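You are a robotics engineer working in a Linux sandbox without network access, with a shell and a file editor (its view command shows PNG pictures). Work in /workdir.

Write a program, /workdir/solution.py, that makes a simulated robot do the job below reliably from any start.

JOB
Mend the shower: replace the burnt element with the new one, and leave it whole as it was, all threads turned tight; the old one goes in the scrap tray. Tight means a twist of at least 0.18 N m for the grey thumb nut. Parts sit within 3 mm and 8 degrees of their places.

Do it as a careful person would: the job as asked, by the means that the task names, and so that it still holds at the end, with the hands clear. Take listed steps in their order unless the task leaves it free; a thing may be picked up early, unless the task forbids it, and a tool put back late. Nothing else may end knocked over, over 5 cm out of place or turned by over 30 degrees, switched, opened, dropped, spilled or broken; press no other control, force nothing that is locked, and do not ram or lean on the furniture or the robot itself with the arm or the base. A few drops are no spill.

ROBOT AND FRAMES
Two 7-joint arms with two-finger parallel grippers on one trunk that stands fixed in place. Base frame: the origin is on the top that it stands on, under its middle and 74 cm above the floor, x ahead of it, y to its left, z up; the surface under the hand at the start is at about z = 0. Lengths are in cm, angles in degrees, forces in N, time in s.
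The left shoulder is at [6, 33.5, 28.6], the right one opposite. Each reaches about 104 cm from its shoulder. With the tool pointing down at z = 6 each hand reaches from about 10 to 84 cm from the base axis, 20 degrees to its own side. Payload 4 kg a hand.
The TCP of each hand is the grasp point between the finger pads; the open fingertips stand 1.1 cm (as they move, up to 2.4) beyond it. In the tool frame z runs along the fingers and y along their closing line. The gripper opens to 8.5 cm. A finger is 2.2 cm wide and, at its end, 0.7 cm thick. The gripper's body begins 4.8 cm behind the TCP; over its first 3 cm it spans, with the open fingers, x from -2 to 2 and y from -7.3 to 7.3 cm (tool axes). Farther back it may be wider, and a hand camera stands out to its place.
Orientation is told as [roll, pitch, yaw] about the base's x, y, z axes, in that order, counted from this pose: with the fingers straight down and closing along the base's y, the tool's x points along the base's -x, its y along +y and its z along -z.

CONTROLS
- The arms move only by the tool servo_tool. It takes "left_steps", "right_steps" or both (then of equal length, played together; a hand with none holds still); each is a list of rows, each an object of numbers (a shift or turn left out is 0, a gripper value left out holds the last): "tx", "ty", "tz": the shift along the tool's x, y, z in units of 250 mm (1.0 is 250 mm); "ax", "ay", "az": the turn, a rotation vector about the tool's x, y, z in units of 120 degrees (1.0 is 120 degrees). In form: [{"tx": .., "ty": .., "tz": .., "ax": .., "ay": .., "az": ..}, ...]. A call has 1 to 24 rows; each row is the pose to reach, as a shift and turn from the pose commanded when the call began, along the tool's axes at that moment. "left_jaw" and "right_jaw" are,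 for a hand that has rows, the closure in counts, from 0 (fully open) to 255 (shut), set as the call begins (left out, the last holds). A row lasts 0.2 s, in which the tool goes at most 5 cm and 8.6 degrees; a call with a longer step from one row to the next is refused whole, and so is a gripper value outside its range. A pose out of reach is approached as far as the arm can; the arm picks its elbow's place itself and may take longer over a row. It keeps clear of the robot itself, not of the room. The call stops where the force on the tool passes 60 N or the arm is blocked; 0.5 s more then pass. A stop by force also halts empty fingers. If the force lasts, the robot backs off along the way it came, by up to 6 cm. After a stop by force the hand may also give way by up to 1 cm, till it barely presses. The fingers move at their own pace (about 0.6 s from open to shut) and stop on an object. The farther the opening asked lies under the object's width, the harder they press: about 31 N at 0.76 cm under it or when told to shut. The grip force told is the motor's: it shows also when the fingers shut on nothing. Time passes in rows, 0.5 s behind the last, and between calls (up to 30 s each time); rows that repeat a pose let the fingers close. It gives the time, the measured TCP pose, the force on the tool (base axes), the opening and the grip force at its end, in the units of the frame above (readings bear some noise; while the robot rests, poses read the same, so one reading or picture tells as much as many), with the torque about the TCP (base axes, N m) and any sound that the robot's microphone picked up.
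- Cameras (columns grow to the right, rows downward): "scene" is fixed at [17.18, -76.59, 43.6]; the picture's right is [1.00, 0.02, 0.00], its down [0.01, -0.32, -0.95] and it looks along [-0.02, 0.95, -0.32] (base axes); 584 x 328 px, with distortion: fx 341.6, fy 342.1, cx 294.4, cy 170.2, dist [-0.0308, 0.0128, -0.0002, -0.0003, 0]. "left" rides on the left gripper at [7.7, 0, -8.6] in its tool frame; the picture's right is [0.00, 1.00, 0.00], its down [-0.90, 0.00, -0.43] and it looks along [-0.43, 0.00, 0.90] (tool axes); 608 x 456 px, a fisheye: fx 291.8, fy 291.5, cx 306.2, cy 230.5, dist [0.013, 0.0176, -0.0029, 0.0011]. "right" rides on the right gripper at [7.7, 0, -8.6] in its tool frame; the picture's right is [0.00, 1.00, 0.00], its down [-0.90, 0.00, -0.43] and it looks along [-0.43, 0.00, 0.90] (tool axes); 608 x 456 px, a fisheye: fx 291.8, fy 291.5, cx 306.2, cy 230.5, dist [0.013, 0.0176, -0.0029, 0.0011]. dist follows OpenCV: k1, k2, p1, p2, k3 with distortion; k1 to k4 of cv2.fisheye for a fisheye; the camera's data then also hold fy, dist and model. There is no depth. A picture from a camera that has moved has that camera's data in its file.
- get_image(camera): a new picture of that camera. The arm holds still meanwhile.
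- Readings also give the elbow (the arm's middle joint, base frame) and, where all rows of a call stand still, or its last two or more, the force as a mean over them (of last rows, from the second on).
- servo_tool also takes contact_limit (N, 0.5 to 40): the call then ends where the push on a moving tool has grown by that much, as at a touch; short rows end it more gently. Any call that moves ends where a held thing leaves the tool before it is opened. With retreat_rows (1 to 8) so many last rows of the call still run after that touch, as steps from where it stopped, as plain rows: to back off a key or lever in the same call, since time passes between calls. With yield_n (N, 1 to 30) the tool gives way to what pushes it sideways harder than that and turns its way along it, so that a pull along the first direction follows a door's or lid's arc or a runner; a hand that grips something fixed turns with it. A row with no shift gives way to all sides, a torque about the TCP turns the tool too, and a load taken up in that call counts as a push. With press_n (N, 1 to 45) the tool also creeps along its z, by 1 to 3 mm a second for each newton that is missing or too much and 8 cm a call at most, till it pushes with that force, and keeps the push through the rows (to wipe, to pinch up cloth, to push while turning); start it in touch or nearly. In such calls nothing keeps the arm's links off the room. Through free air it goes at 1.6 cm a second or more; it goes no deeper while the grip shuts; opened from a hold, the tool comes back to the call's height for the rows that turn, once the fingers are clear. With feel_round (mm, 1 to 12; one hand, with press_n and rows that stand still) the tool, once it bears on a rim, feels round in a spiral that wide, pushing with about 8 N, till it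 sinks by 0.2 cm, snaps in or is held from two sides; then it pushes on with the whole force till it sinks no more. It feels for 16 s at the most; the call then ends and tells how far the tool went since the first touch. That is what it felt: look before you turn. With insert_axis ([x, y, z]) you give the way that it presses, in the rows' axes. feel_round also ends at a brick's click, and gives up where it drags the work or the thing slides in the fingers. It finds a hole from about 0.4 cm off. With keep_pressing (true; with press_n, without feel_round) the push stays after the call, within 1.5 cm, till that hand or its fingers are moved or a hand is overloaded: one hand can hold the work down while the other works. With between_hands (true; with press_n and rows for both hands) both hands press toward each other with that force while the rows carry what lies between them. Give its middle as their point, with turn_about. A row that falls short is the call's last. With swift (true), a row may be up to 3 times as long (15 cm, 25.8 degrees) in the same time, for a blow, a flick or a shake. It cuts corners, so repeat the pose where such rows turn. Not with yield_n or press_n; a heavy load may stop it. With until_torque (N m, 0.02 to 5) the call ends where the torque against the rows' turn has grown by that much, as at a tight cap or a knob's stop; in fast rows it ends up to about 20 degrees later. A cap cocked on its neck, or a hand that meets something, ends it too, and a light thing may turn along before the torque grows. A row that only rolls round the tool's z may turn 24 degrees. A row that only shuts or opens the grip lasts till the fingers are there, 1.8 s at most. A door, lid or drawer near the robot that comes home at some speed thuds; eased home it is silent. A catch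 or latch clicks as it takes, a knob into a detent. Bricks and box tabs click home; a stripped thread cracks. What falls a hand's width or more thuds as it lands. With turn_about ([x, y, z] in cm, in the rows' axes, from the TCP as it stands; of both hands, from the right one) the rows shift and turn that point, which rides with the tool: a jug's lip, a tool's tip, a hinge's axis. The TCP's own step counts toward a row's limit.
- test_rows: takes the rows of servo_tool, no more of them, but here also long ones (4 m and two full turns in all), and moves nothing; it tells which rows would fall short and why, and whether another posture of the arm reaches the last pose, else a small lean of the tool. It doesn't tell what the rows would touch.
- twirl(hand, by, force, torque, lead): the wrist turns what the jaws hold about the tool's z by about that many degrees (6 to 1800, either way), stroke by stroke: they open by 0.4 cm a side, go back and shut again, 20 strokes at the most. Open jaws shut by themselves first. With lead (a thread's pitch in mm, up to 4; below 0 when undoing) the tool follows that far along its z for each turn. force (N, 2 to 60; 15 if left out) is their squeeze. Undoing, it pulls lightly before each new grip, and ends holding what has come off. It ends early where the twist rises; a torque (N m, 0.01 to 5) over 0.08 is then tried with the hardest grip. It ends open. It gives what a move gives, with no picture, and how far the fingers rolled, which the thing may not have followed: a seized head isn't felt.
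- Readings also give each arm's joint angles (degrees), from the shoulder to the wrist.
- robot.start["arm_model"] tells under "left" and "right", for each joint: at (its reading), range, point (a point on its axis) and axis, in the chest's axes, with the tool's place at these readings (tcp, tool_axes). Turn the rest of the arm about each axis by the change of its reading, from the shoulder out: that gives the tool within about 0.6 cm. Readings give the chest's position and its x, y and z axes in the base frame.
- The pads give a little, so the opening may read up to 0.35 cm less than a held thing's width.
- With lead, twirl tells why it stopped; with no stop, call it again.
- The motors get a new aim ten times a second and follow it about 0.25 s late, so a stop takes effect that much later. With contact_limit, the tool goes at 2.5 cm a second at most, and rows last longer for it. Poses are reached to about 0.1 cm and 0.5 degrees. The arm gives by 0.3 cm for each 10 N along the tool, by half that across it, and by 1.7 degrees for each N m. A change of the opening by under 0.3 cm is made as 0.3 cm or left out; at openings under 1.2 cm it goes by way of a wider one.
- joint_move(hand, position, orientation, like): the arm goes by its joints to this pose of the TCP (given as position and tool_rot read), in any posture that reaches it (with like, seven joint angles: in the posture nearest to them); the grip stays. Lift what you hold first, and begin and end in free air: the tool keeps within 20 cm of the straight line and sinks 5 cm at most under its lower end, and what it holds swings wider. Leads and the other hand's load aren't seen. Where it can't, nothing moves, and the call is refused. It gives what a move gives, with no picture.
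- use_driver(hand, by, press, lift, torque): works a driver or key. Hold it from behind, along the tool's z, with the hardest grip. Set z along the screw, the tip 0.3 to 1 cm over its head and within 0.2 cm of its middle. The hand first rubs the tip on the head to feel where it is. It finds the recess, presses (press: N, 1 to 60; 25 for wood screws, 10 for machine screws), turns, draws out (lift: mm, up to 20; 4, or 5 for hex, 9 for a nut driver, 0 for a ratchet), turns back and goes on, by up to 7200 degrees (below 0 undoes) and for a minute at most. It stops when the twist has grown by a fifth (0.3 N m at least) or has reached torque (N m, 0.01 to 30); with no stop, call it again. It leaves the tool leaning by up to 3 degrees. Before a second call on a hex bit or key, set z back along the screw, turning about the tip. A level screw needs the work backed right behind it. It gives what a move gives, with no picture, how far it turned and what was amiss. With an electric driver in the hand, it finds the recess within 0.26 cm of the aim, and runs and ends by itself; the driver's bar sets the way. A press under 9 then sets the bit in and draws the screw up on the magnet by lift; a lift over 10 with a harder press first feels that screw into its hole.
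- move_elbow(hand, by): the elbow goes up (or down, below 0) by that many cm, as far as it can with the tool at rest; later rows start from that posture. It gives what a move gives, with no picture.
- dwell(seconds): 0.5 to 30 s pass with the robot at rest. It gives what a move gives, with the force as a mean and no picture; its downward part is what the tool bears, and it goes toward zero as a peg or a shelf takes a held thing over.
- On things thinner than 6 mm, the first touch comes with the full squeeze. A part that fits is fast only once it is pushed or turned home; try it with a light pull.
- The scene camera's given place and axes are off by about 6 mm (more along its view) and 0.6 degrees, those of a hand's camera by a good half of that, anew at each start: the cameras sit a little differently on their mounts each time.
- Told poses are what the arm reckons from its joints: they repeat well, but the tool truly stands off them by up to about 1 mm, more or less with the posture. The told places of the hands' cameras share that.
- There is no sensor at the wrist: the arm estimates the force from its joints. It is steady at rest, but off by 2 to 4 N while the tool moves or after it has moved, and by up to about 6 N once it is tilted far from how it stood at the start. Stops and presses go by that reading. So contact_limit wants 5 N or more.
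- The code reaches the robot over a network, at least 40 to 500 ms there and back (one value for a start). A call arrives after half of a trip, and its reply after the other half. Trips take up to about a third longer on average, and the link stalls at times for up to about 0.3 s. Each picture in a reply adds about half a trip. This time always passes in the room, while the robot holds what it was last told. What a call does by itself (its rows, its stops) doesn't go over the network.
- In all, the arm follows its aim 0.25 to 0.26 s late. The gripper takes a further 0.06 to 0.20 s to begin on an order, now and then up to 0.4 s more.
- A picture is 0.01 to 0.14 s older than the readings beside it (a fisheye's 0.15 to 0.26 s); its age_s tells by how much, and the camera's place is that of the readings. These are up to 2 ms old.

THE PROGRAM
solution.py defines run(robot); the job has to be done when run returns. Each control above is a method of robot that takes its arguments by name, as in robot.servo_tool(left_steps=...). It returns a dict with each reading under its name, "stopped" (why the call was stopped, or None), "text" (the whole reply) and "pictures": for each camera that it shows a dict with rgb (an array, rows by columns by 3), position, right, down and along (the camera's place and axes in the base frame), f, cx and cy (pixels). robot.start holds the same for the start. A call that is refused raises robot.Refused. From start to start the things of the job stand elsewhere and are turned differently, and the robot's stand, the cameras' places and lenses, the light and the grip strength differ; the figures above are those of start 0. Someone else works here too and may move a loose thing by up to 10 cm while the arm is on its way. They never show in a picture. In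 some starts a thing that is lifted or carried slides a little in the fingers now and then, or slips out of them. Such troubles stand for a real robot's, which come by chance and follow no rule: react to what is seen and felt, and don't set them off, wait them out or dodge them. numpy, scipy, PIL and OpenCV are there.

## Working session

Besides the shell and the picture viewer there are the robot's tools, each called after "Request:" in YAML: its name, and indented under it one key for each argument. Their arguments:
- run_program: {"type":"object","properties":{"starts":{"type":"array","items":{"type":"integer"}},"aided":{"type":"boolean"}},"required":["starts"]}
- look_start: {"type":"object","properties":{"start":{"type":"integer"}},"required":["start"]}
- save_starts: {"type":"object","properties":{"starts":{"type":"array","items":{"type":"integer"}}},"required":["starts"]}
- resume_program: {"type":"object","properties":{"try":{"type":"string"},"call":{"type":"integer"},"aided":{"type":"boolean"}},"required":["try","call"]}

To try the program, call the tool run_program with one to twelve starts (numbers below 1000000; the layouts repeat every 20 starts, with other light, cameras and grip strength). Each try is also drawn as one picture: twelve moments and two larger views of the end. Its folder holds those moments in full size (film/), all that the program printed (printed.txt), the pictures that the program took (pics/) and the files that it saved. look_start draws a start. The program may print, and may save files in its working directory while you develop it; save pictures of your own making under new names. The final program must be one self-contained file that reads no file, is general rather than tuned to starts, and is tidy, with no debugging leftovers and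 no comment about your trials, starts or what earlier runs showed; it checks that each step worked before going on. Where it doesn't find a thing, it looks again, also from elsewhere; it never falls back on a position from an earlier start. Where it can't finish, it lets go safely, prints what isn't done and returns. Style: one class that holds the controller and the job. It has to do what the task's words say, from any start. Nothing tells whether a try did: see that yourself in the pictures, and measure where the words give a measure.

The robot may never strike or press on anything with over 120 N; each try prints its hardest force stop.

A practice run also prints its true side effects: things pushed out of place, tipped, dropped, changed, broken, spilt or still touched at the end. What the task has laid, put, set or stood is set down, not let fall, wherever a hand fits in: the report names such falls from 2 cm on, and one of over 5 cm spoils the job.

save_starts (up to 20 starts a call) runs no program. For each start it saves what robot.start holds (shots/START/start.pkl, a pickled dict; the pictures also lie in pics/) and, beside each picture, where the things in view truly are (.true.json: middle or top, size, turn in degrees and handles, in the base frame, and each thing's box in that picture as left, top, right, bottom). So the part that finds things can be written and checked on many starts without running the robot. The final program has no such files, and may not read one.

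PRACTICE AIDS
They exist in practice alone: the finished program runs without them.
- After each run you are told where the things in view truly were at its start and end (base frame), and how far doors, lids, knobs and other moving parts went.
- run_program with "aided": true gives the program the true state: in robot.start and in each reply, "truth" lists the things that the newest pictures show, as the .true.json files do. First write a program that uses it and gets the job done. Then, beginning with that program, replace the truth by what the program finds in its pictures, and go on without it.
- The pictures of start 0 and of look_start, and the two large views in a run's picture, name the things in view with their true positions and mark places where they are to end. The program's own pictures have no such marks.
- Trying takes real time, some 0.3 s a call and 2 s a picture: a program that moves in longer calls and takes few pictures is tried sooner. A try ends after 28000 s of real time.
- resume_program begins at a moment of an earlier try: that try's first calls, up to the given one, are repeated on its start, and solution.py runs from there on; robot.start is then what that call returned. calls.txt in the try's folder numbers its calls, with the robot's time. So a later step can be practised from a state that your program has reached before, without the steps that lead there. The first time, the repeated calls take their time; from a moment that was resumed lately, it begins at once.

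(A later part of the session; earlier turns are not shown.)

```bash
cd /workdir; ls runs/018_start46; grep -v -e "fit_face" -e "search" runs/018_start46/log.txt | cut -c1-230
```

```text
calls.txt
film
film.png
job.pkl
log.pkl
log.txt
pics
printed.txt
solution.py
   0   0    0.0  survey
   2   0    8.1   scan ((24,-2,0),(32,-30,180),(28,18,210))
  12   3   25.2   scan => (view,view,view) 
  37  11   66.7   calibrate [26.32 -5.18] => True rod [26.56 -4.98] true [26.5, -5.0, 12.4]
  37  11   66.7   find_tray arr1736 => True P([ 22.   -27.24   0.  ] yaw 77 up 1.00) true [[21.7, -26.8, 0.4], -103.0]
  37  11   66.7  survey => None 
  37  11   66.7  take_off thumb nut
  46  11   86.1   unscrew P([26.56 -4.98 18.2 ] yaw 144 up -1.00)
  47  11  156.0      ! twirl {'hand': 'right', 'by': -720, 'force': 40, 'lead': -1.25} -> None None (26.52,-5.00,18.41) gap 5.04 F (-2.40,1.40,0.20) J7 62.20 
  50  11  224.7      ! twirl {'hand': 'right', 'by': -720, 'force': 40, 'lead': -1.25} -> None None (26.58,-5.01,18.65) gap 4.99 F (-0.80,0.20,-0.30) J7 67.40 
  53  11  291.1      ! twirl {'hand': 'right', 'by': -720, 'force': 40, 'lead': -1.25} -> it has come off its thread and is still held None (26.50,-5.02,19.29) gap 3.28 F (-0.20,0.40,-0.70) J7 68.90 
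  53  11  291.1   unscrew => None 
  53  11  291.1   take_hold P([26.56 -4.98 16.69] yaw -0 up 1.00) => None hold [-0.02  0.05  2.6 ] err [ 0.06  0.02 -0.21] true yaw -82.0 tilt 0
  57  12  297.1    take_hold P([26.47 -4.98 18.94] yaw -90 up 1.00) => None hold [-0.02 -0.06  2.44] err [-0.03  0.02 -0.06] true yaw -172.0 tilt 0
  57  12  297.1   check_hold => view hold [-0.02 -0.06  2.44] P([26.47 -4.98 18.94] yaw -90 up 1.00)err [-0.03  0.02 -0.06] true yaw -172.0 tilt 0
  57  12  297.1  take_off => None 
  57  12  297.1  park thumb nut
  57  12  297.1   parking_spot => [19.5 14.5] 
  57  12  297.1   set_down ((0,[19.5 14.5])) (0.00) 1.80
  57  12  297.1    choose 0.00 P([19.56 14.51  2.45] yaw -105 up -1.00) room 4.8 J7 1
  61  13  303.3     take_hold P([19.48 14.41  4.01] yaw -68 up 1.00) => None hold [-0.02 -0.05  2.44] err [-0.02  0.01  0.01] true yaw -151.0 tilt 0
  61  13  303.3    check_hold => view hold [-0.02 -0.05  2.44] P([19.48 14.41  4.01] yaw -68 up 1.00)err [-0.02  0.01  0.01] true yaw -151.0 tilt 0
  63  13  307.3       ! servo_tool {'contact_limit': 6} -> stopped in row 7 (right hand): the force on the tool changed by as much as was asked; the commanded pose now lies on the row's line, as far along as the tool got None (19.
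  63  13  307.3    lower 6 => True z 2.44 foot 0.00
  67  14  311.7    sight thumb nut => P([19.57 14.59  0.02] yaw -69 up 1.00) err [0.08 0.09 0.02] true yaw -151.0 tilt 0
  67  14  311.7   set_down => True 
  67  14  311.7  park => True 
  67  14  311.7  take_off rose
  75  14  324.5   take_hold P([26.56 -4.98  9.3 ] yaw -0 up 1.00) => None hold [0.02 0.01 7.42] err [0.06 0.02 0.  ] true yaw -90.0 tilt 0
  79  15  329.6    take_hold P([26.54 -4.95 18.83] yaw 0 up 1.00) => None hold [ 0.02 -0.03  7.4 ] err [0.04 0.05 0.03] true yaw -90.0 tilt 0
  79  15  329.6   check_hold => view hold [ 0.02 -0.03  7.4 ] P([26.54 -4.95 18.83] yaw 0 up 1.00)err [0.04 0.05 0.03] true yaw -90.0 tilt 0
  79  15  329.6  take_off => None 
  79  15  329.6  park rose
  79  15  329.6   parking_spot => [36.  23.5] 
  79  15  329.6   set_down ((0,[36.  23.5])) (0.00) 1.80
  79  15  329.6    choose 0.00 P([36.02 23.47  7.41] yaw -120 up -1.00) room 7.0 J7 -2
  83  16  336.4     take_hold P([36.01 23.42  4.09] yaw 6 up 1.00) => None hold [ 0.02 -0.03  7.41] err [0.01 0.03 0.04] true yaw -84.0 tilt 0
  83  16  336.4    check_hold => view hold [ 0.02 -0.03  7.41] P([36.01 23.42  4.09] yaw 6 up 1.00)err [0.01 0.03 0.04] true yaw -84.0 tilt 0
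  85  16  340.4       ! servo_tool {'contact_limit': 6} -> stopped in row 7 (right hand): the force on the tool changed by as much as was asked; the commanded pose now lies on the row's line, as far along as the tool got None (36.
  85  16  340.4    lower 6 => True z 7.44 foot 0.03
  89  17  344.7    sight rose => P([36.03 23.61  0.03] yaw 6 up 1.00) err [ 0.02 -0.    0.03] true yaw -84.0 tilt 0
  89  17  344.7   set_down => True 
  89  17  344.7  park => True 
  89  17  344.7  take_off chamber
  94  17  355.3   take_hold P([26.56 -4.98  7.4 ] yaw -0 up 1.00) => None hold [-0.03 -0.04  5.18] err [ 0.06  0.02 -0.05] true yaw -90.0 tilt 0
  98  18  360.5    take_hold P([26.48 -4.98 18.85] yaw 0 up 1.00) => None hold [-0.03 -0.06  5.14] err [-0.02  0.02 -0.  ] true yaw -90.0 tilt 0
  98  18  360.5   check_hold => view hold [-0.03 -0.06  5.14] P([26.48 -4.98 18.85] yaw 0 up 1.00)err [-0.02  0.02 -0.  ] true yaw -90.0 tilt 0
  98  18  360.5  take_off => None 
  98  18  360.5  park chamber
  98  18  360.5   parking_spot => [ 36. -47.] 
  98  18  360.5   set_down ((0,[ 36. -47.])) (0.00) 1.80
  98  18  360.5    choose 0.00 P([ 36.01 -47.08   5.15] yaw 150 up -1.00) room 14.2 J7 -5
 102  19  368.3     take_hold P([ 36.01 -46.86   4.04] yaw -84 up 1.00) => None hold [-0.03 -0.06  5.16] err [0.1  0.03 0.04] true yaw -174.0 tilt 0
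 102  19  368.3    check_hold => view hold [-0.03 -0.06  5.16] P([ 36.01 -46.86   4.04] yaw -84 up 1.00)err [0.1  0.03 0.04] true yaw -174.0 tilt 0
 104  19  372.3       ! servo_tool {'contact_limit': 6} -> stopped in row 7 (right hand): the force on the tool changed by as much as was asked; the commanded pose now lies on the row's line, as far along as the tool got None (36.
 104  19  372.3    lower 6 => True z 5.17 foot 0.01
 108  20  376.7    sight chamber => P([ 36.04 -47.06   0.01] yaw -84 up 1.00) err [ 0.03 -0.05  0.01] true yaw -174.0 tilt 0
 108  20  376.7   set_down => True 
 108  20  376.7  park => True 
 108  20  376.7  take_off burnt element
 116  20  392.1   take_hold P([26.56 -4.98  7.8 ] yaw -0 up 1.00) => None hold [0.01 0.   4.81] err [0.06 0.02 0.  ] true yaw -90.0 tilt 0
 117  20  393.5     ! servo_tool {} -> None pop (26.55,-5.05,13.57) gap 3.77 F (-1.60,0.00,-1.00) J7 -15.40 
 120  21  397.3    take_hold P([26.51 -5.02 18.72] yaw 0 up 1.00) => None hold [ 0.01 -0.07  4.86] err [ 0.    0.08 -0.03] true yaw -90.0 tilt 0
 120  21  397.3   check_hold => view hold [ 0.01 -0.07  4.86] P([26.51 -5.02 18.72] yaw 0 up 1.00)err [ 0.    0.08 -0.03] true yaw -90.0 tilt 0
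 120  21  397.3  take_off => None 
 120  21  397.3  scrap burnt element
 120  21  397.3   look_round [ 22.   -27.24   4.  ]
 120  21  397.3    choose 0.00 P([ 22.   -27.24  18.  ] yaw 120 up -1.00) room 3.8 J7 -80
 125  22  406.1    choose 0.00 P([ 22.   -27.24  18.  ] yaw -160 up -1.00) room 5.2 J7 0
 128  23  411.2    choose 0.00 P([ 22.   -27.24  18.  ] yaw -80 up -1.00) room 3.8 J7 80
 131  24  416.3   look_round => (view,view,view) 
 131  24  416.3   find_tray arr225 => True P([ 22.   -26.92   0.  ] yaw 75 up 1.00) true [[21.7, -26.8, 0.4], -103.0]
 131  24  416.3   set_down [9] arr7 1.00
 131  24  416.3    choose 2.00 P([ 22.73 -26.99   5.59] yaw 180 up -0.96) room 3.0 J7 -6
 134  25  422.7     take_hold P([ 21.4  -26.93   4.98] yaw -52 up 0.96) => None hold [ 0.01 -0.04  4.84] err [ 0.11 -0.02 -0.06] true yaw -142.0 tilt 16
 134  25  422.7    check_hold => view hold [ 0.01 -0.04  4.84] P([ 21.4  -26.93   4.98] yaw -52 up 0.96)err [ 0.11 -0.02 -0.06] true yaw -142.0 tilt 16
 136  25  426.6       ! servo_tool {'contact_limit': 6} -> stopped in row 6 (right hand): the force on the tool changed by as much as was asked; the commanded pose now lies on the row's line, as far along as the tool got None (22.
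 136  25  426.6    lower 6 => True z 5.52 foot 0.87
 140  26  430.8    sight burnt element => None err [ 1.55 -0.42  0.43] true yaw -146.0 tilt 0
 140  26  430.8    seek burnt element
 140  26  430.8     look_round [ 22.05 -26.92   3.03]
 140  26  430.8      choose 0.62 P([ 22.05 -26.92  22.03] yaw 121 up -1.00) room 4.0 J7 -80
 143  27  435.9      choose 0.62 P([ 22.05 -26.92  22.03] yaw -159 up -1.00) room 5.4 J7 -0
 146  28  441.0      choose 0.62 P([ 22.05 -26.92  22.03] yaw -79 up -1.00) room 4.0 J7 80
 149  29  446.1     look_round => (view,view,view) 
 149  29  446.1     which_way_up burnt element => P([ 20.56 -26.49   0.4 ] yaw -52 up 1.00) 
 149  29  446.1    seek => None P([ 20.56 -26.49   0.4 ] yaw -52 up 1.00)err [ 0.06  0.01 -0.  ] true yaw -146.0 tilt 0
 149  29  446.1   set_down => True 
 149  29  446.1  scrap => True 
 152  30  451.6   tabs burnt element => (0.39,P([26.56 -4.98  3.  ] yaw -56 up 1.00)) 
 152  30  451.6  find_contacts => None -56.31
 152  30  451.6  fetch new element
 152  30  451.6   seek new element
 152  30  451.6    look_round [31.05  9.98  2.2 ]
 152  30  451.6     choose 0.00 P([31.05  9.98 16.2 ] yaw 160 up -1.00) room 3.6 J7 -80
 155  31  457.2     choose 0.00 P([31.05  9.98 16.2 ] yaw -120 up -1.00) room 6.9 J7 0
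 158  32  462.3     choose 0.00 P([31.05  9.98 16.2 ] yaw -40 up -1.00) room 7.9 J7 80
 161  33  467.4    look_round => (view,view,view) 
 161  33  467.4     tabs new element => (0.79,P([31.23  9.92  0.  ] yaw -36 up 1.00)) 
 161  33  467.4     tabs new element => (0.80,P([31.23  9.96  0.  ] yaw -36 up 1.00)) 
 161  33  467.4     tabs new element => (0.83,P([31.18  9.97  0.  ] yaw -36 up 1.00)) 
 161  33  467.4    which_way_up new element => P([31.18  9.97  0.  ] yaw -36 up 1.00) 
 161  33  467.4   seek => None P([31.18  9.97  0.  ] yaw -36 up 1.00)err [0.08 0.07 0.  ] true yaw -66.0 tilt 0
 161  33  467.4   pick new element
 161  33  467.4    choose 0.00 P([31.18  9.97  4.8 ] yaw -120 up -1.00) 0 room 4.4 J7 0
 166  34  475.4    sight new element => P([31.2   9.96  0.  ] yaw -36 up 1.00) err [0.1  0.06 0.  ] true yaw -66.0 tilt 0
 166  34  475.4    tabs new element => (0.81,P([31.2   9.96  0.  ] yaw -36 up 1.00)) 
 166  34  475.4    tabs new element => (0.81,P([31.2   9.96  0.  ] yaw -36 up 1.00)) 
 169  35  478.9    sight new element => P([31.16  9.92  0.  ] yaw -36 up 1.00) err [0.06 0.02 0.  ] true yaw -66.0 tilt 0
 169  35  478.9    tabs new element => (0.69,P([31.16  9.92  0.  ] yaw -36 up 1.00)) 
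 174  36  485.7    take_hold P([31.13  9.99  0.  ] yaw -36 up 1.00) => None hold [ 0.02 -0.05  4.83] err [ 0.03 -0.01  0.  ] true yaw -66.0 tilt 0
 175  36  487.5   pick => True 
 175  36  487.5  fetch => None 
 175  36  487.5  fit new element
 175  36  487.5   thread_on new element
 175  36  487.5    choose 0 P([26.57 -5.03 21.63] yaw -141 up -1.00) -56.31 room 2.7 J7 -14
 179  37  493.3     take_hold P([26.54 -5.06 19.18] yaw -56 up 1.00) => None hold [ 0.02 -0.07  4.85] err [-0.04  0.03 -0.02] true yaw -86.0 tilt 0
 179  37  493.3    check_hold => view hold [ 0.02 -0.07  4.85] P([26.54 -5.06 19.18] yaw -56 up 1.00)err [-0.04  0.03 -0.02] true yaw -86.0 tilt 0
 184  37  501.6    lower 8 => False z 20.12 foot 15.27
 184  37  501.6   thread_on => None 
 184  37  501.6   push_home new element
 185  37  505.9       ! servo_tool {'contact_limit': 10} -> stopped in row 17 (right hand): the force on the tool changed by as much as was asked; the commanded pose now lies on the row's line, as far along as the tool got snap (2
 185  37  505.9    lower 10 => True z 12.61 foot 7.76
 186  37  507.2   push_home => True 
 187  37  509.2   standing_proud new element
 190  38  511.9   standing_proud => -0.00 
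 190  38  511.9  fit => True 
 190  38  511.9  fetch chamber
 190  38  511.9   pick chamber
 190  38  511.9    choose 0.00 P([ 36.04 -47.06   5.21] yaw 150 up -1.00) 0 room 14.6 J7 -5
 197  39  523.0    sight chamber => P([ 36.04 -47.04   0.01] yaw -84 up 1.00) err [ 0.03 -0.03  0.01] true yaw -174.0 tilt 0
 200  40  526.5    sight chamber => P([ 36.04 -47.03   0.01] yaw -84 up 1.00) err [ 0.03 -0.02  0.01] true yaw -174.0 tilt 0
 205  41  533.6    take_hold P([ 36.04 -47.01   0.01] yaw -84 up 1.00) => None hold [ 0.05 -0.03  5.23] err [0.03 0.   0.01] true yaw -174.0 tilt 0
 206  41  536.1   pick => True 
 206  41  536.1  fetch => None 
 206  41  536.1  fit chamber
 206  41  536.1   thread_on chamber
 206  41  536.1    choose 0.00 P([26.6  -5.01 16.83] yaw -126 up -1.00) 0 room 1.1 J7 1
 210  42  544.1     take_hold P([26.53 -4.95 19.15] yaw -0 up 1.00) => None hold [ 0.05 -0.01  5.26] err [ 0.03  0.04 -0.  ] true yaw -98.0 tilt 0
 210  42  544.1    check_hold => view hold [ 0.05 -0.01  5.26] P([26.53 -4.95 19.15] yaw -0 up 1.00)err [ 0.03  0.04 -0.  ] true yaw -98.0 tilt 0
 215  42  553.0    lower 8 => False z 15.33 foot 10.07
 215  42  553.0   thread_on => None 
 215  42  553.0   push_home chamber
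 216  42  555.5       ! servo_tool {'contact_limit': 10} -> stopped in row 8 (right hand): the force on the tool changed by as much as was asked; the commanded pose now lies on the row's line, as far along as the tool got None (26
 216  42  555.5    lower 10 => True z 12.69 foot 7.43
 217  42  556.8   push_home => True 
 218  42  558.6   standing_proud chamber
 221  43  561.2   standing_proud => -0.04 
 221  43  561.2  fit => True 
 221  43  561.2  fit_ring
 221  43  561.2   standing_proud sealing ring
 224  44  564.3   standing_proud => 0.08 
 224  44  564.3  fit_ring => None 
 224  44  564.3  fetch rose
 224  44  564.3   pick rose
 224  44  564.3    choose 0.00 P([36.03 23.61  7.48] yaw -120 up -1.00) 0 room 7.1 J7 -2
 229  45  571.7    sight rose => P([36.05 23.55  0.03] yaw 6 up 1.00) err [ 0.04 -0.06  0.03] true yaw -84.0 tilt 0
 232  46  575.4    sight rose => P([36.02 23.59  0.03] yaw 6 up 1.00) err [ 0.   -0.02  0.03] true yaw -84.0 tilt 0
 237  47  582.7    take_hold P([35.98 23.61  0.03] yaw 6 up 1.00) => None hold [-0.05 -0.04  7.55] err [ 0.07 -0.    0.03] true yaw -84.0 tilt 0
 238  47  584.4   pick => True 
 238  47  584.4  fetch => None 
 238  47  584.4  fit rose
 238  47  584.4   thread_on rose
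 238  47  584.4    choose 0.00 P([26.64 -4.94 19.65] yaw -126 up -1.00) 0 room 0.7 J7 0
 242  48  590.7     take_hold P([26.6  -4.92 19.21] yaw 0 up 1.00) => None hold [-0.05 -0.04  7.54] err [-0.02 -0.03  0.01] true yaw -90.0 tilt 0
 242  48  590.7    check_hold => view hold [-0.05 -0.04  7.54] P([26.6  -4.92 19.21] yaw 0 up 1.00)err [-0.02 -0.03  0.01] true yaw -90.0 tilt 0
 244  48  595.9    lower 8 => False z 18.14 foot 10.60
 244  48  595.9   thread_on => None 
 244  48  595.9   push_home rose
 245  48  597.8       ! servo_tool {'contact_limit': 10} -> stopped in row 5 (right hand): the force on the tool changed by as much as was asked; the commanded pose now lies on the row's line, as far along as the tool got None (26
 245  48  597.8    lower 10 => True z 16.82 foot 9.28
 246  48  599.0   push_home => True 
 247  48  600.5   standing_proud rose
 250  49  603.1   standing_proud => 0.04 
 250  49  603.1  fit => True 
 250  49  603.1  fetch thumb nut
 250  49  603.1   pick thumb nut
 250  49  603.1    choose 0.00 P([19.57 14.59  2.62] yaw -105 up -1.00) 0 room 9.1 J7 1
 255  50  609.9    sight thumb nut => P([19.56 14.59  0.02] yaw -69 up 1.00) err [0.06 0.09 0.02] true yaw -151.0 tilt 0
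 258  51  613.5    sight thumb nut => P([19.53 14.59  0.02] yaw -69 up 1.00) err [0.04 0.09 0.02] true yaw -151.0 tilt 0
 263  52  621.0    take_hold P([19.41 14.57  0.02] yaw -69 up 1.00) => None hold [-0.03 -0.05  2.59] err [0.02 0.07 0.02] true yaw -150.0 tilt 0
 264  52  622.7   pick => True 
 264  52  622.7  fetch => None 
 264  52  622.7  fit thumb nut
 264  52  622.7   thread_on thumb nut
 264  52  622.7    choose 0.01 P([26.54 -4.95 19.39] yaw -36 up -1.00) 0 room 0.6 J7 90
 268  53  629.0     take_hold P([26.56 -4.96 19.28] yaw -0 up 1.00) => None hold [-0.03 -0.07  2.61] err [-0.04 -0.05 -0.02] true yaw -82.0 tilt 0
 268  53  629.0    check_hold => view hold [-0.03 -0.07  2.61] P([26.56 -4.96 19.28] yaw -0 up 1.00)err [-0.04 -0.05 -0.02] true yaw -82.0 tilt 0
 270  53  633.4       ! servo_tool {'contact_limit': 8} -> stopped in row 8 (right hand): the force on the tool changed by as much as was asked; the commanded pose now lies on the row's line, as far along as the tool got None (26.
 270  53  633.4    lower 8 => True z 18.96 foot 16.35
 272  54  634.7     take_hold P([26.5  -5.   16.33] yaw -0 up 1.00) => None hold [-0.03 -0.05  2.63] err [ 0.   -0.    0.03] true yaw -82.0 tilt 0
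 272  54  634.7    check_hold => view hold [-0.03 -0.05  2.63] P([26.5  -5.   16.33] yaw -0 up 1.00)err [ 0.   -0.    0.03] true yaw -82.0 tilt 0
 272  54  634.7   thread_on => None 
 272  54  634.7   screw_tight
 273  54  674.5      ! twirl {'hand': 'right', 'by': 540, 'force': 20, 'lead': 1.25, 'torque': 0.2} -> None None (26.53,-5.03,18.82) gap 4.89 F (-1.00,1.00,-0.40) J7 -79.80 
 276  54  720.7      ! twirl {'hand': 'right', 'by': 540, 'force': 20, 'lead': 1.25, 'torque': 0.2} -> None None (26.55,-5.03,18.57) gap 4.89 F (-1.10,0.60,-0.90) J7 -79.30 
 279  54  766.8      ! twirl {'hand': 'right', 'by': 540, 'force': 20, 'lead': 1.25, 'torque': 0.2} -> None None (26.50,-5.01,18.45) gap 4.89 F (0.80,1.70,-0.60) J7 -79.80 
 282  54  812.6      ! twirl {'hand': 'right', 'by': 540, 'force': 20, 'lead': 1.25, 'torque': 0.2} -> None None (26.54,-5.02,18.33) gap 4.89 F (-0.10,0.50,-0.30) J7 -81.00 
 285  54  831.6      ! twirl {'hand': 'right', 'by': 540, 'force': 20, 'lead': 1.25, 'torque': 0.2} -> the twist at the wrist rose to the torque asked for None (26.50,-4.97,18.34) gap 4.89 F (-0.70,0.50,-0.50) J7 81.60 
 287  54  845.7      ! twirl {'hand': 'right', 'by': 120, 'force': 40, 'lead': 1.25, 'torque': 0.3} -> the twist at the wrist rose to the torque asked for None (26.50,-4.95,18.36) gap 4.99 F (-0.60,0.50,0.90) J7 77.00 
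 287  54  845.7   screw_tight => True 
 288  54  847.2   standing_proud thumb nut
 291  55  851.8   standing_proud => 0.04 
 291  55  851.8  fit => True 
 291  55  851.8  withdraw
 293  55  855.4  withdraw => None 
 293  55  855.4  end
```

View /workdir/runs/018_start46/film.png

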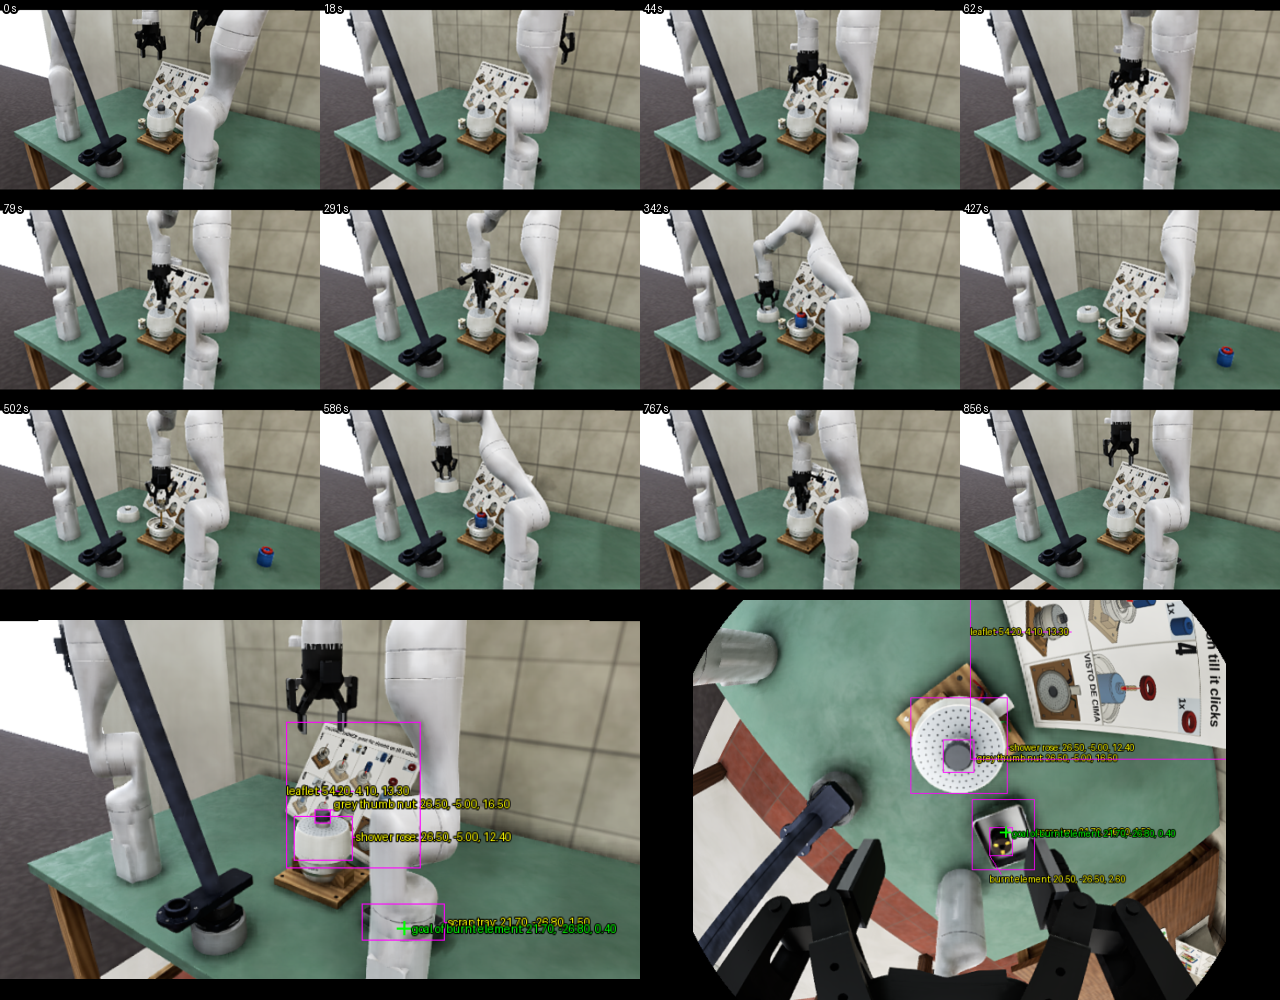

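```bash
cd /workdir; for d in runs/018_*; do echo $d; sed -n '/fit thumb nut/,$p' $d/log.txt | grep -e twirl -e "check_hold" -e "standing_proud =>" | sed -e "s/.*twirl {'hand': 'right', 'by': //" -e "s/, 'force.*} ->//" -e 's/the twist at the wrist rose to the//' -e 's/.*check_hold => view//' -e 's/gap.*J7/J7/'| cut -c1-130; done | grep -v "540 None None"; grep -n twirl runs/018_start46/calls.txt | tail -3 | cut -c1-400
```

```text
runs/018_start42
 hold [-0.06  0.03  2.62] P([21.56  4.94 19.38] yaw -130 up 1.00)err [-0.04  0.04  0.03] true yaw 83.0 tilt 1
 hold [-0.06  0.04  2.62] P([21.47  5.04 16.33] yaw -130 up 1.00)err [-0.04  0.04  0.03] true yaw 83.0 tilt 0
540  torque asked for None (21.47,4.97,18.20) J7 67.30 
120  torque asked for None (21.51,4.97,18.20) J7 62.90 
 313  52  843.8   standing_proud => -0.00 
runs/018_start43
 hold [-0.06 -0.01  2.63] P([21.55 -0.06 19.18] yaw -130 up 1.00)err [ 0.05 -0.15 -0.07] true yaw 79.0 tilt 0
 hold [-0.06 -0.01  2.64] P([21.52 -0.13 16.31] yaw -130 up 1.00)err [ 0.02 -0.13  0.01] true yaw 80.0 tilt 0
540  torque asked for None (21.44,-0.06,18.40) J7 76.60 
120  torque asked for None (21.48,-0.07,18.41) J7 71.60 
 302  58  926.3   standing_proud => 0.04 
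runs/018_start44
 hold [-0.03 -0.03  2.61] P([21.55 -0.01 19.23] yaw -130 up 1.00)err [ 0.05 -0.02 -0.02] true yaw 81.0 tilt 0
 hold [-0.03 -0.01  2.62] P([21.53 -0.03 16.33] yaw -130 up 1.00)err [ 0.04 -0.03  0.03] true yaw 81.0 tilt 0
540  torque asked for None (21.55,-0.04,18.40) J7 76.50 
120  torque asked for None (21.55,-0.04,18.41) J7 68.30 
 296  55  811.4   standing_proud => 0.04 
runs/018_start45
 hold [-0.08 -0.03  2.66] P([26.53  0.08 19.36] yaw -130 up 1.00)err [-0.07 -0.03 -0.04] true yaw 90.0 tilt 0
 hold [-0.08 -0.03  2.68] P([26.47 -0.   16.3 ] yaw -130 up 1.00)err [-0.03 -0.    0.  ] true yaw 90.0 tilt 0
540  torque asked for None (26.40,0.11,18.19) J7 68.40 
120  torque asked for None (26.48,-0.01,18.20) J7 68.50 
 293  52  844.1   standing_proud => -0.00 
runs/018_start46
 hold [-0.03 -0.07  2.61] P([26.56 -4.96 19.28] yaw -0 up 1.00)err [-0.04 -0.05 -0.02] true yaw -82.0 tilt 0
 hold [-0.03 -0.05  2.63] P([26.5  -5.   16.33] yaw -0 up 1.00)err [ 0.   -0.    0.03] true yaw -82.0 tilt 0
540  torque asked for None (26.50,-4.97,18.34) J7 81.60 
120  torque asked for None (26.50,-4.95,18.36) J7 77.00 
 291  55  851.8   standing_proud => 0.04 
runs/018_start47
 hold [-0.01 -0.04  2.6 ] P([21.51  0.06 19.27] yaw -130 up 1.00)err [ 0.01  0.07 -0.03] true yaw 80.0 tilt 1
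 hold [-0.01 -0.02  2.65] P([21.5   0.06 16.32] yaw -130 up 1.00)err [0.01 0.06 0.02] true yaw 80.0 tilt 0
540  torque asked for None (21.58,0.04,18.62) J7 75.90 
120  torque asked for None (21.51,0.09,18.61) J7 69.40 
 296  55  896.6   standing_proud => -0.04 
runs/018_start48
 hold [ 0.02 -0.02  2.65] P([21.61  4.98 19.19] yaw -130 up 1.00)err [ 0.01 -0.02 -0.01] true yaw 83.0 tilt 1
 hold [ 0.02 -0.02  2.66] P([21.45  4.98 16.32] yaw -130 up 1.00)err [-0.05 -0.02  0.02] true yaw 83.0 tilt 0
540  torque asked for None (21.52,4.98,18.15) J7 69.60 
120  torque asked for None (21.46,5.03,18.14) J7 61.90 
 328  63  930.4   standing_proud => 0.04 
runs/018_start49
 hold [-0.03  0.04  2.62] P([21.47  5.01 19.2 ] yaw -130 up 1.00)err [-0.03  0.01  0.  ] true yaw 83.0 tilt 1
 hold [-0.03  0.02  2.61] P([21.5   5.   16.33] yaw -130 up 1.00)err [ 0.01 -0.    0.03] true yaw 83.0 tilt 0
540  torque asked for None (21.55,4.96,18.42) J7 68.80 
120  torque asked for None (21.46,5.06,18.42) J7 65.80 
 292  52  861.0   standing_proud => -0.00 
runs/018_start50
 hold [-0.    0.01  2.54] P([21.56 -0.11 19.2 ] yaw -130 up 1.00)err [-0.03 -0.01  0.  ] true yaw 81.0 tilt 0
 hold [-0.    0.02  2.05] P([21.5   0.02 16.36] yaw -130 up 1.00)err [-0.    0.01  0.06] true yaw 80.0 tilt 0
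540  torque asked for None (21.46,-0.02,18.17) J7 73.80 
120  torque asked for None (21.48,-0.02,18.18) J7 67.60 
 291  52  811.9   standing_proud => -0.00 
runs/018_start51
 hold [-0.04  0.01  2.61] P([ 16.51 -10.04  19.12] yaw -130 up 1.00)err [ 0.01 -0.05  0.02] true yaw 80.0 tilt 0
 hold [-0.04 -0.01  2.64] P([ 16.49 -10.    16.31] yaw -130 up 1.00)err [-0.01  0.    0.01] true yaw 81.0 tilt 0
540  torque asked for None (16.50,-10.01,18.24) J7 78.10 
120  torque asked for None (16.45,-9.99,18.25) J7 66.70 
 319  63  886.3   standing_proud => -0.04 
runs/018_start52
 hold [-0.11 -0.02  2.59] P([21.45  4.97 19.12] yaw -130 up 1.00)err [-0.05 -0.03 -0.03] true yaw 82.0 tilt 0
 hold [-0.11 -0.02  2.59] P([21.48  5.02 16.3 ] yaw -130 up 1.00)err [-0.02  0.01 -0.  ] true yaw 83.0 tilt 0
540  torque asked for None (21.46,5.04,18.24) J7 68.80 
120  torque asked for None (21.46,5.05,18.26) J7 63.70 
 295  52  836.8   standing_proud => 0.04 
runs/018_start53
 hold [ 0.01 -0.02  2.56] P([26.52 10.04 19.34] yaw -120 up 1.00)err [-0.09  0.04 -0.01] true yaw 80.0 tilt 1
 hold [ 0.01 -0.02  2.58] P([26.46 10.04 16.34] yaw -120 up 1.00)err [-0.04  0.04  0.04] true yaw 81.0 tilt 0
540  torque asked for None (26.42,10.09,18.65) J7 67.00 
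120  torque asked for None (26.52,10.03,18.67) J7 61.10 
 295  52  919.7   standing_proud => 0.04 
282:282 812.6 s twirl
285:285 831.6 s twirl
287:287 845.7 s twirl
```

```bash
cd /workdir; sed -n '/find_contacts/,/fit_ring/p' runs/018_start47/log.txt | grep -v -e "fit_face" -e "search" -e '! servo' | cut -c1-200; grep -h find_contacts runs/018_*/log.txt | awk '{printf "%s ", $NF}'
```

```text
 155  30  492.4  find_contacts => None -59.87
 155  30  492.4  fetch new element
 155  30  492.4   seek new element
 155  30  492.4    look_round [ 9.52 -1.52  2.2 ]
 155  30  492.4     choose 0.00 P([ 9.52 -1.52 16.2 ] yaw -176 up -1.00) room 2.4 J7 -80
 158  31  497.3     choose 1.00 P([ 8.85 -7.48 16.2 ] yaw -96 up -1.00) room 4.0 J7 0
 161  32  502.5     choose 1.00 P([15.27 -3.21 16.2 ] yaw -16 up -1.00) room 3.3 J7 91
 164  33  507.7    look_round => (view,view,view) 
 164  33  507.7     tabs new element => (0.32,P([ 9.23 -1.32  0.  ] yaw 1 up 1.00)) 
 164  33  507.7     tabs new element => (0.52,P([ 9.24 -1.38  0.  ] yaw -3 up 1.00)) 
 164  33  507.7     tabs new element => (0.56,P([ 9.26 -1.39  0.  ] yaw -2 up 1.00)) 
 164  33  507.7    which_way_up new element => P([ 9.26 -1.39  0.  ] yaw -2 up 1.00) 
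 164  33  507.7   seek => None P([ 9.26 -1.39  0.  ] yaw -2 up 1.00)err [0.06 0.11 0.  ] true yaw -154.0 tilt 0
 164  33  507.7   pick new element
 164  33  507.7    choose 0.00 P([ 9.26 -1.39  4.8 ] yaw 180 up -1.00) 0 room 0.0 J7 -84
 170  34  519.3    sight new element => P([ 9.23 -1.34  0.  ] yaw -2 up 1.00) err [0.03 0.16 0.  ] true yaw -154.0 tilt 0
 170  34  519.3    tabs new element => (0.34,P([ 9.23 -1.34  0.  ] yaw 1 up 1.00)) 
 170  34  519.3    tabs new element => (0.34,P([ 9.23 -1.34  0.  ] yaw 1 up 1.00)) 
 173  35  522.8    sight new element => P([ 9.35 -1.37  0.  ] yaw 1 up 1.00) err [0.15 0.13 0.  ] true yaw -154.0 tilt 0
 173  35  522.8    tabs new element => (0.46,P([ 9.35 -1.37  0.  ] yaw 1 up 1.00)) 
 173  35  522.8    tabs new element => (0.46,P([ 9.35 -1.37  0.  ] yaw 1 up 1.00)) 
 178  36  529.7    take_hold P([ 9.3  -1.34  0.  ] yaw 1 up 1.00) => None hold [-0.02 -0.    4.82] err [0.1  0.06 0.  ] true yaw -153.0 tilt 0
 179  36  531.5   pick => True 
 179  36  531.5  fetch => None 
 179  36  531.5  fit new element
 179  36  531.5   thread_on new element
 179  36  531.5    choose 0 P([21.57  0.09 21.62] yaw -121 up -1.00) 60.13 room 2.7 J7 -6
 183  37  537.5     take_hold P([21.46  0.12 19.31] yaw 60 up 1.00) => None hold [-0.02 -0.04  4.85] err [0.05 0.12 0.01] true yaw -99.0 tilt 0
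 183  37  537.5    check_hold => view hold [-0.02 -0.04  4.85] P([21.46  0.12 19.31] yaw 60 up 1.00)err [0.05 0.12 0.01] true yaw -99.0 tilt 0
 185  37  542.2    lower 8 => False z 20.12 foot 15.27
 185  37  542.2   thread_on => None 
 185  37  542.2   push_home new element
 186  37  546.4    lower 10 => True z 12.76 foot 7.91
 187  37  548.8    lower 26 => True z 12.62 foot 7.77
 188  37  550.1   push_home => True 
 189  37  552.0   standing_proud new element
 192  38  554.7   standing_proud => -0.00 
 192  38  554.7  fit => True 
 192  38  554.7  fetch chamber
 192  38  554.7   pick chamber
 192  38  554.7    choose 0.00 P([ 39.06 -30.52   5.2 ] yaw 180 up -1.00) 0 room 7.5 J7 -4
 199  39  565.5    sight chamber => P([ 39.05 -30.52   0.  ] yaw -65 up 1.00) err [ 0.05 -0.02  0.  ] true yaw -154.0 tilt 0
 202  40  569.1    sight chamber => P([ 39.1  -30.54   0.  ] yaw -65 up 1.00) err [ 0.1  -0.04  0.  ] true yaw -154.0 tilt 0
 207  41  576.7    take_hold P([ 39.07 -30.5    0.  ] yaw -65 up 1.00) => None hold [-0.06 -0.02  5.25] err [ 0.07 -0.1   0.  ] true yaw -154.0 tilt 0
 208  41  578.5   pick => True 
 208  41  578.5  fetch => None 
 208  41  578.5  fit chamber
 208  41  578.5   thread_on chamber
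 208  41  578.5    choose 0.00 P([21.59  0.13 16.85] yaw -115 up -1.00) 0 room 1.2 J7 -0
 212  42  585.3     take_hold P([21.64  0.04 19.17] yaw -0 up 1.00) => None hold [-0.06 -0.02  5.25] err [ 0.05  0.04 -0.03] true yaw -89.0 tilt 0
 212  42  585.3    check_hold => view hold [-0.06 -0.02  5.25] P([21.64  0.04 19.17] yaw -0 up 1.00)err [ 0.05  0.04 -0.03] true yaw -89.0 tilt 0
 214  42  590.8    lower 8 => False z 15.32 foot 10.07
 214  42  590.8   thread_on => None 
 214  42  590.8   push_home chamber
 215  42  593.4    lower 10 => True z 12.64 foot 7.39
 216  42  594.8   push_home => True 
 217  42  596.7   standing_proud chamber
 220  43  599.4   standing_proud => -0.04 
 220  43  599.4  fit => True 
 220  43  599.4  fit_ring
58.09 57.37 59.75 -59.21 -56.31 -59.87 59.89 -59.71 59.68 59.28 59.69 -58.90 
```

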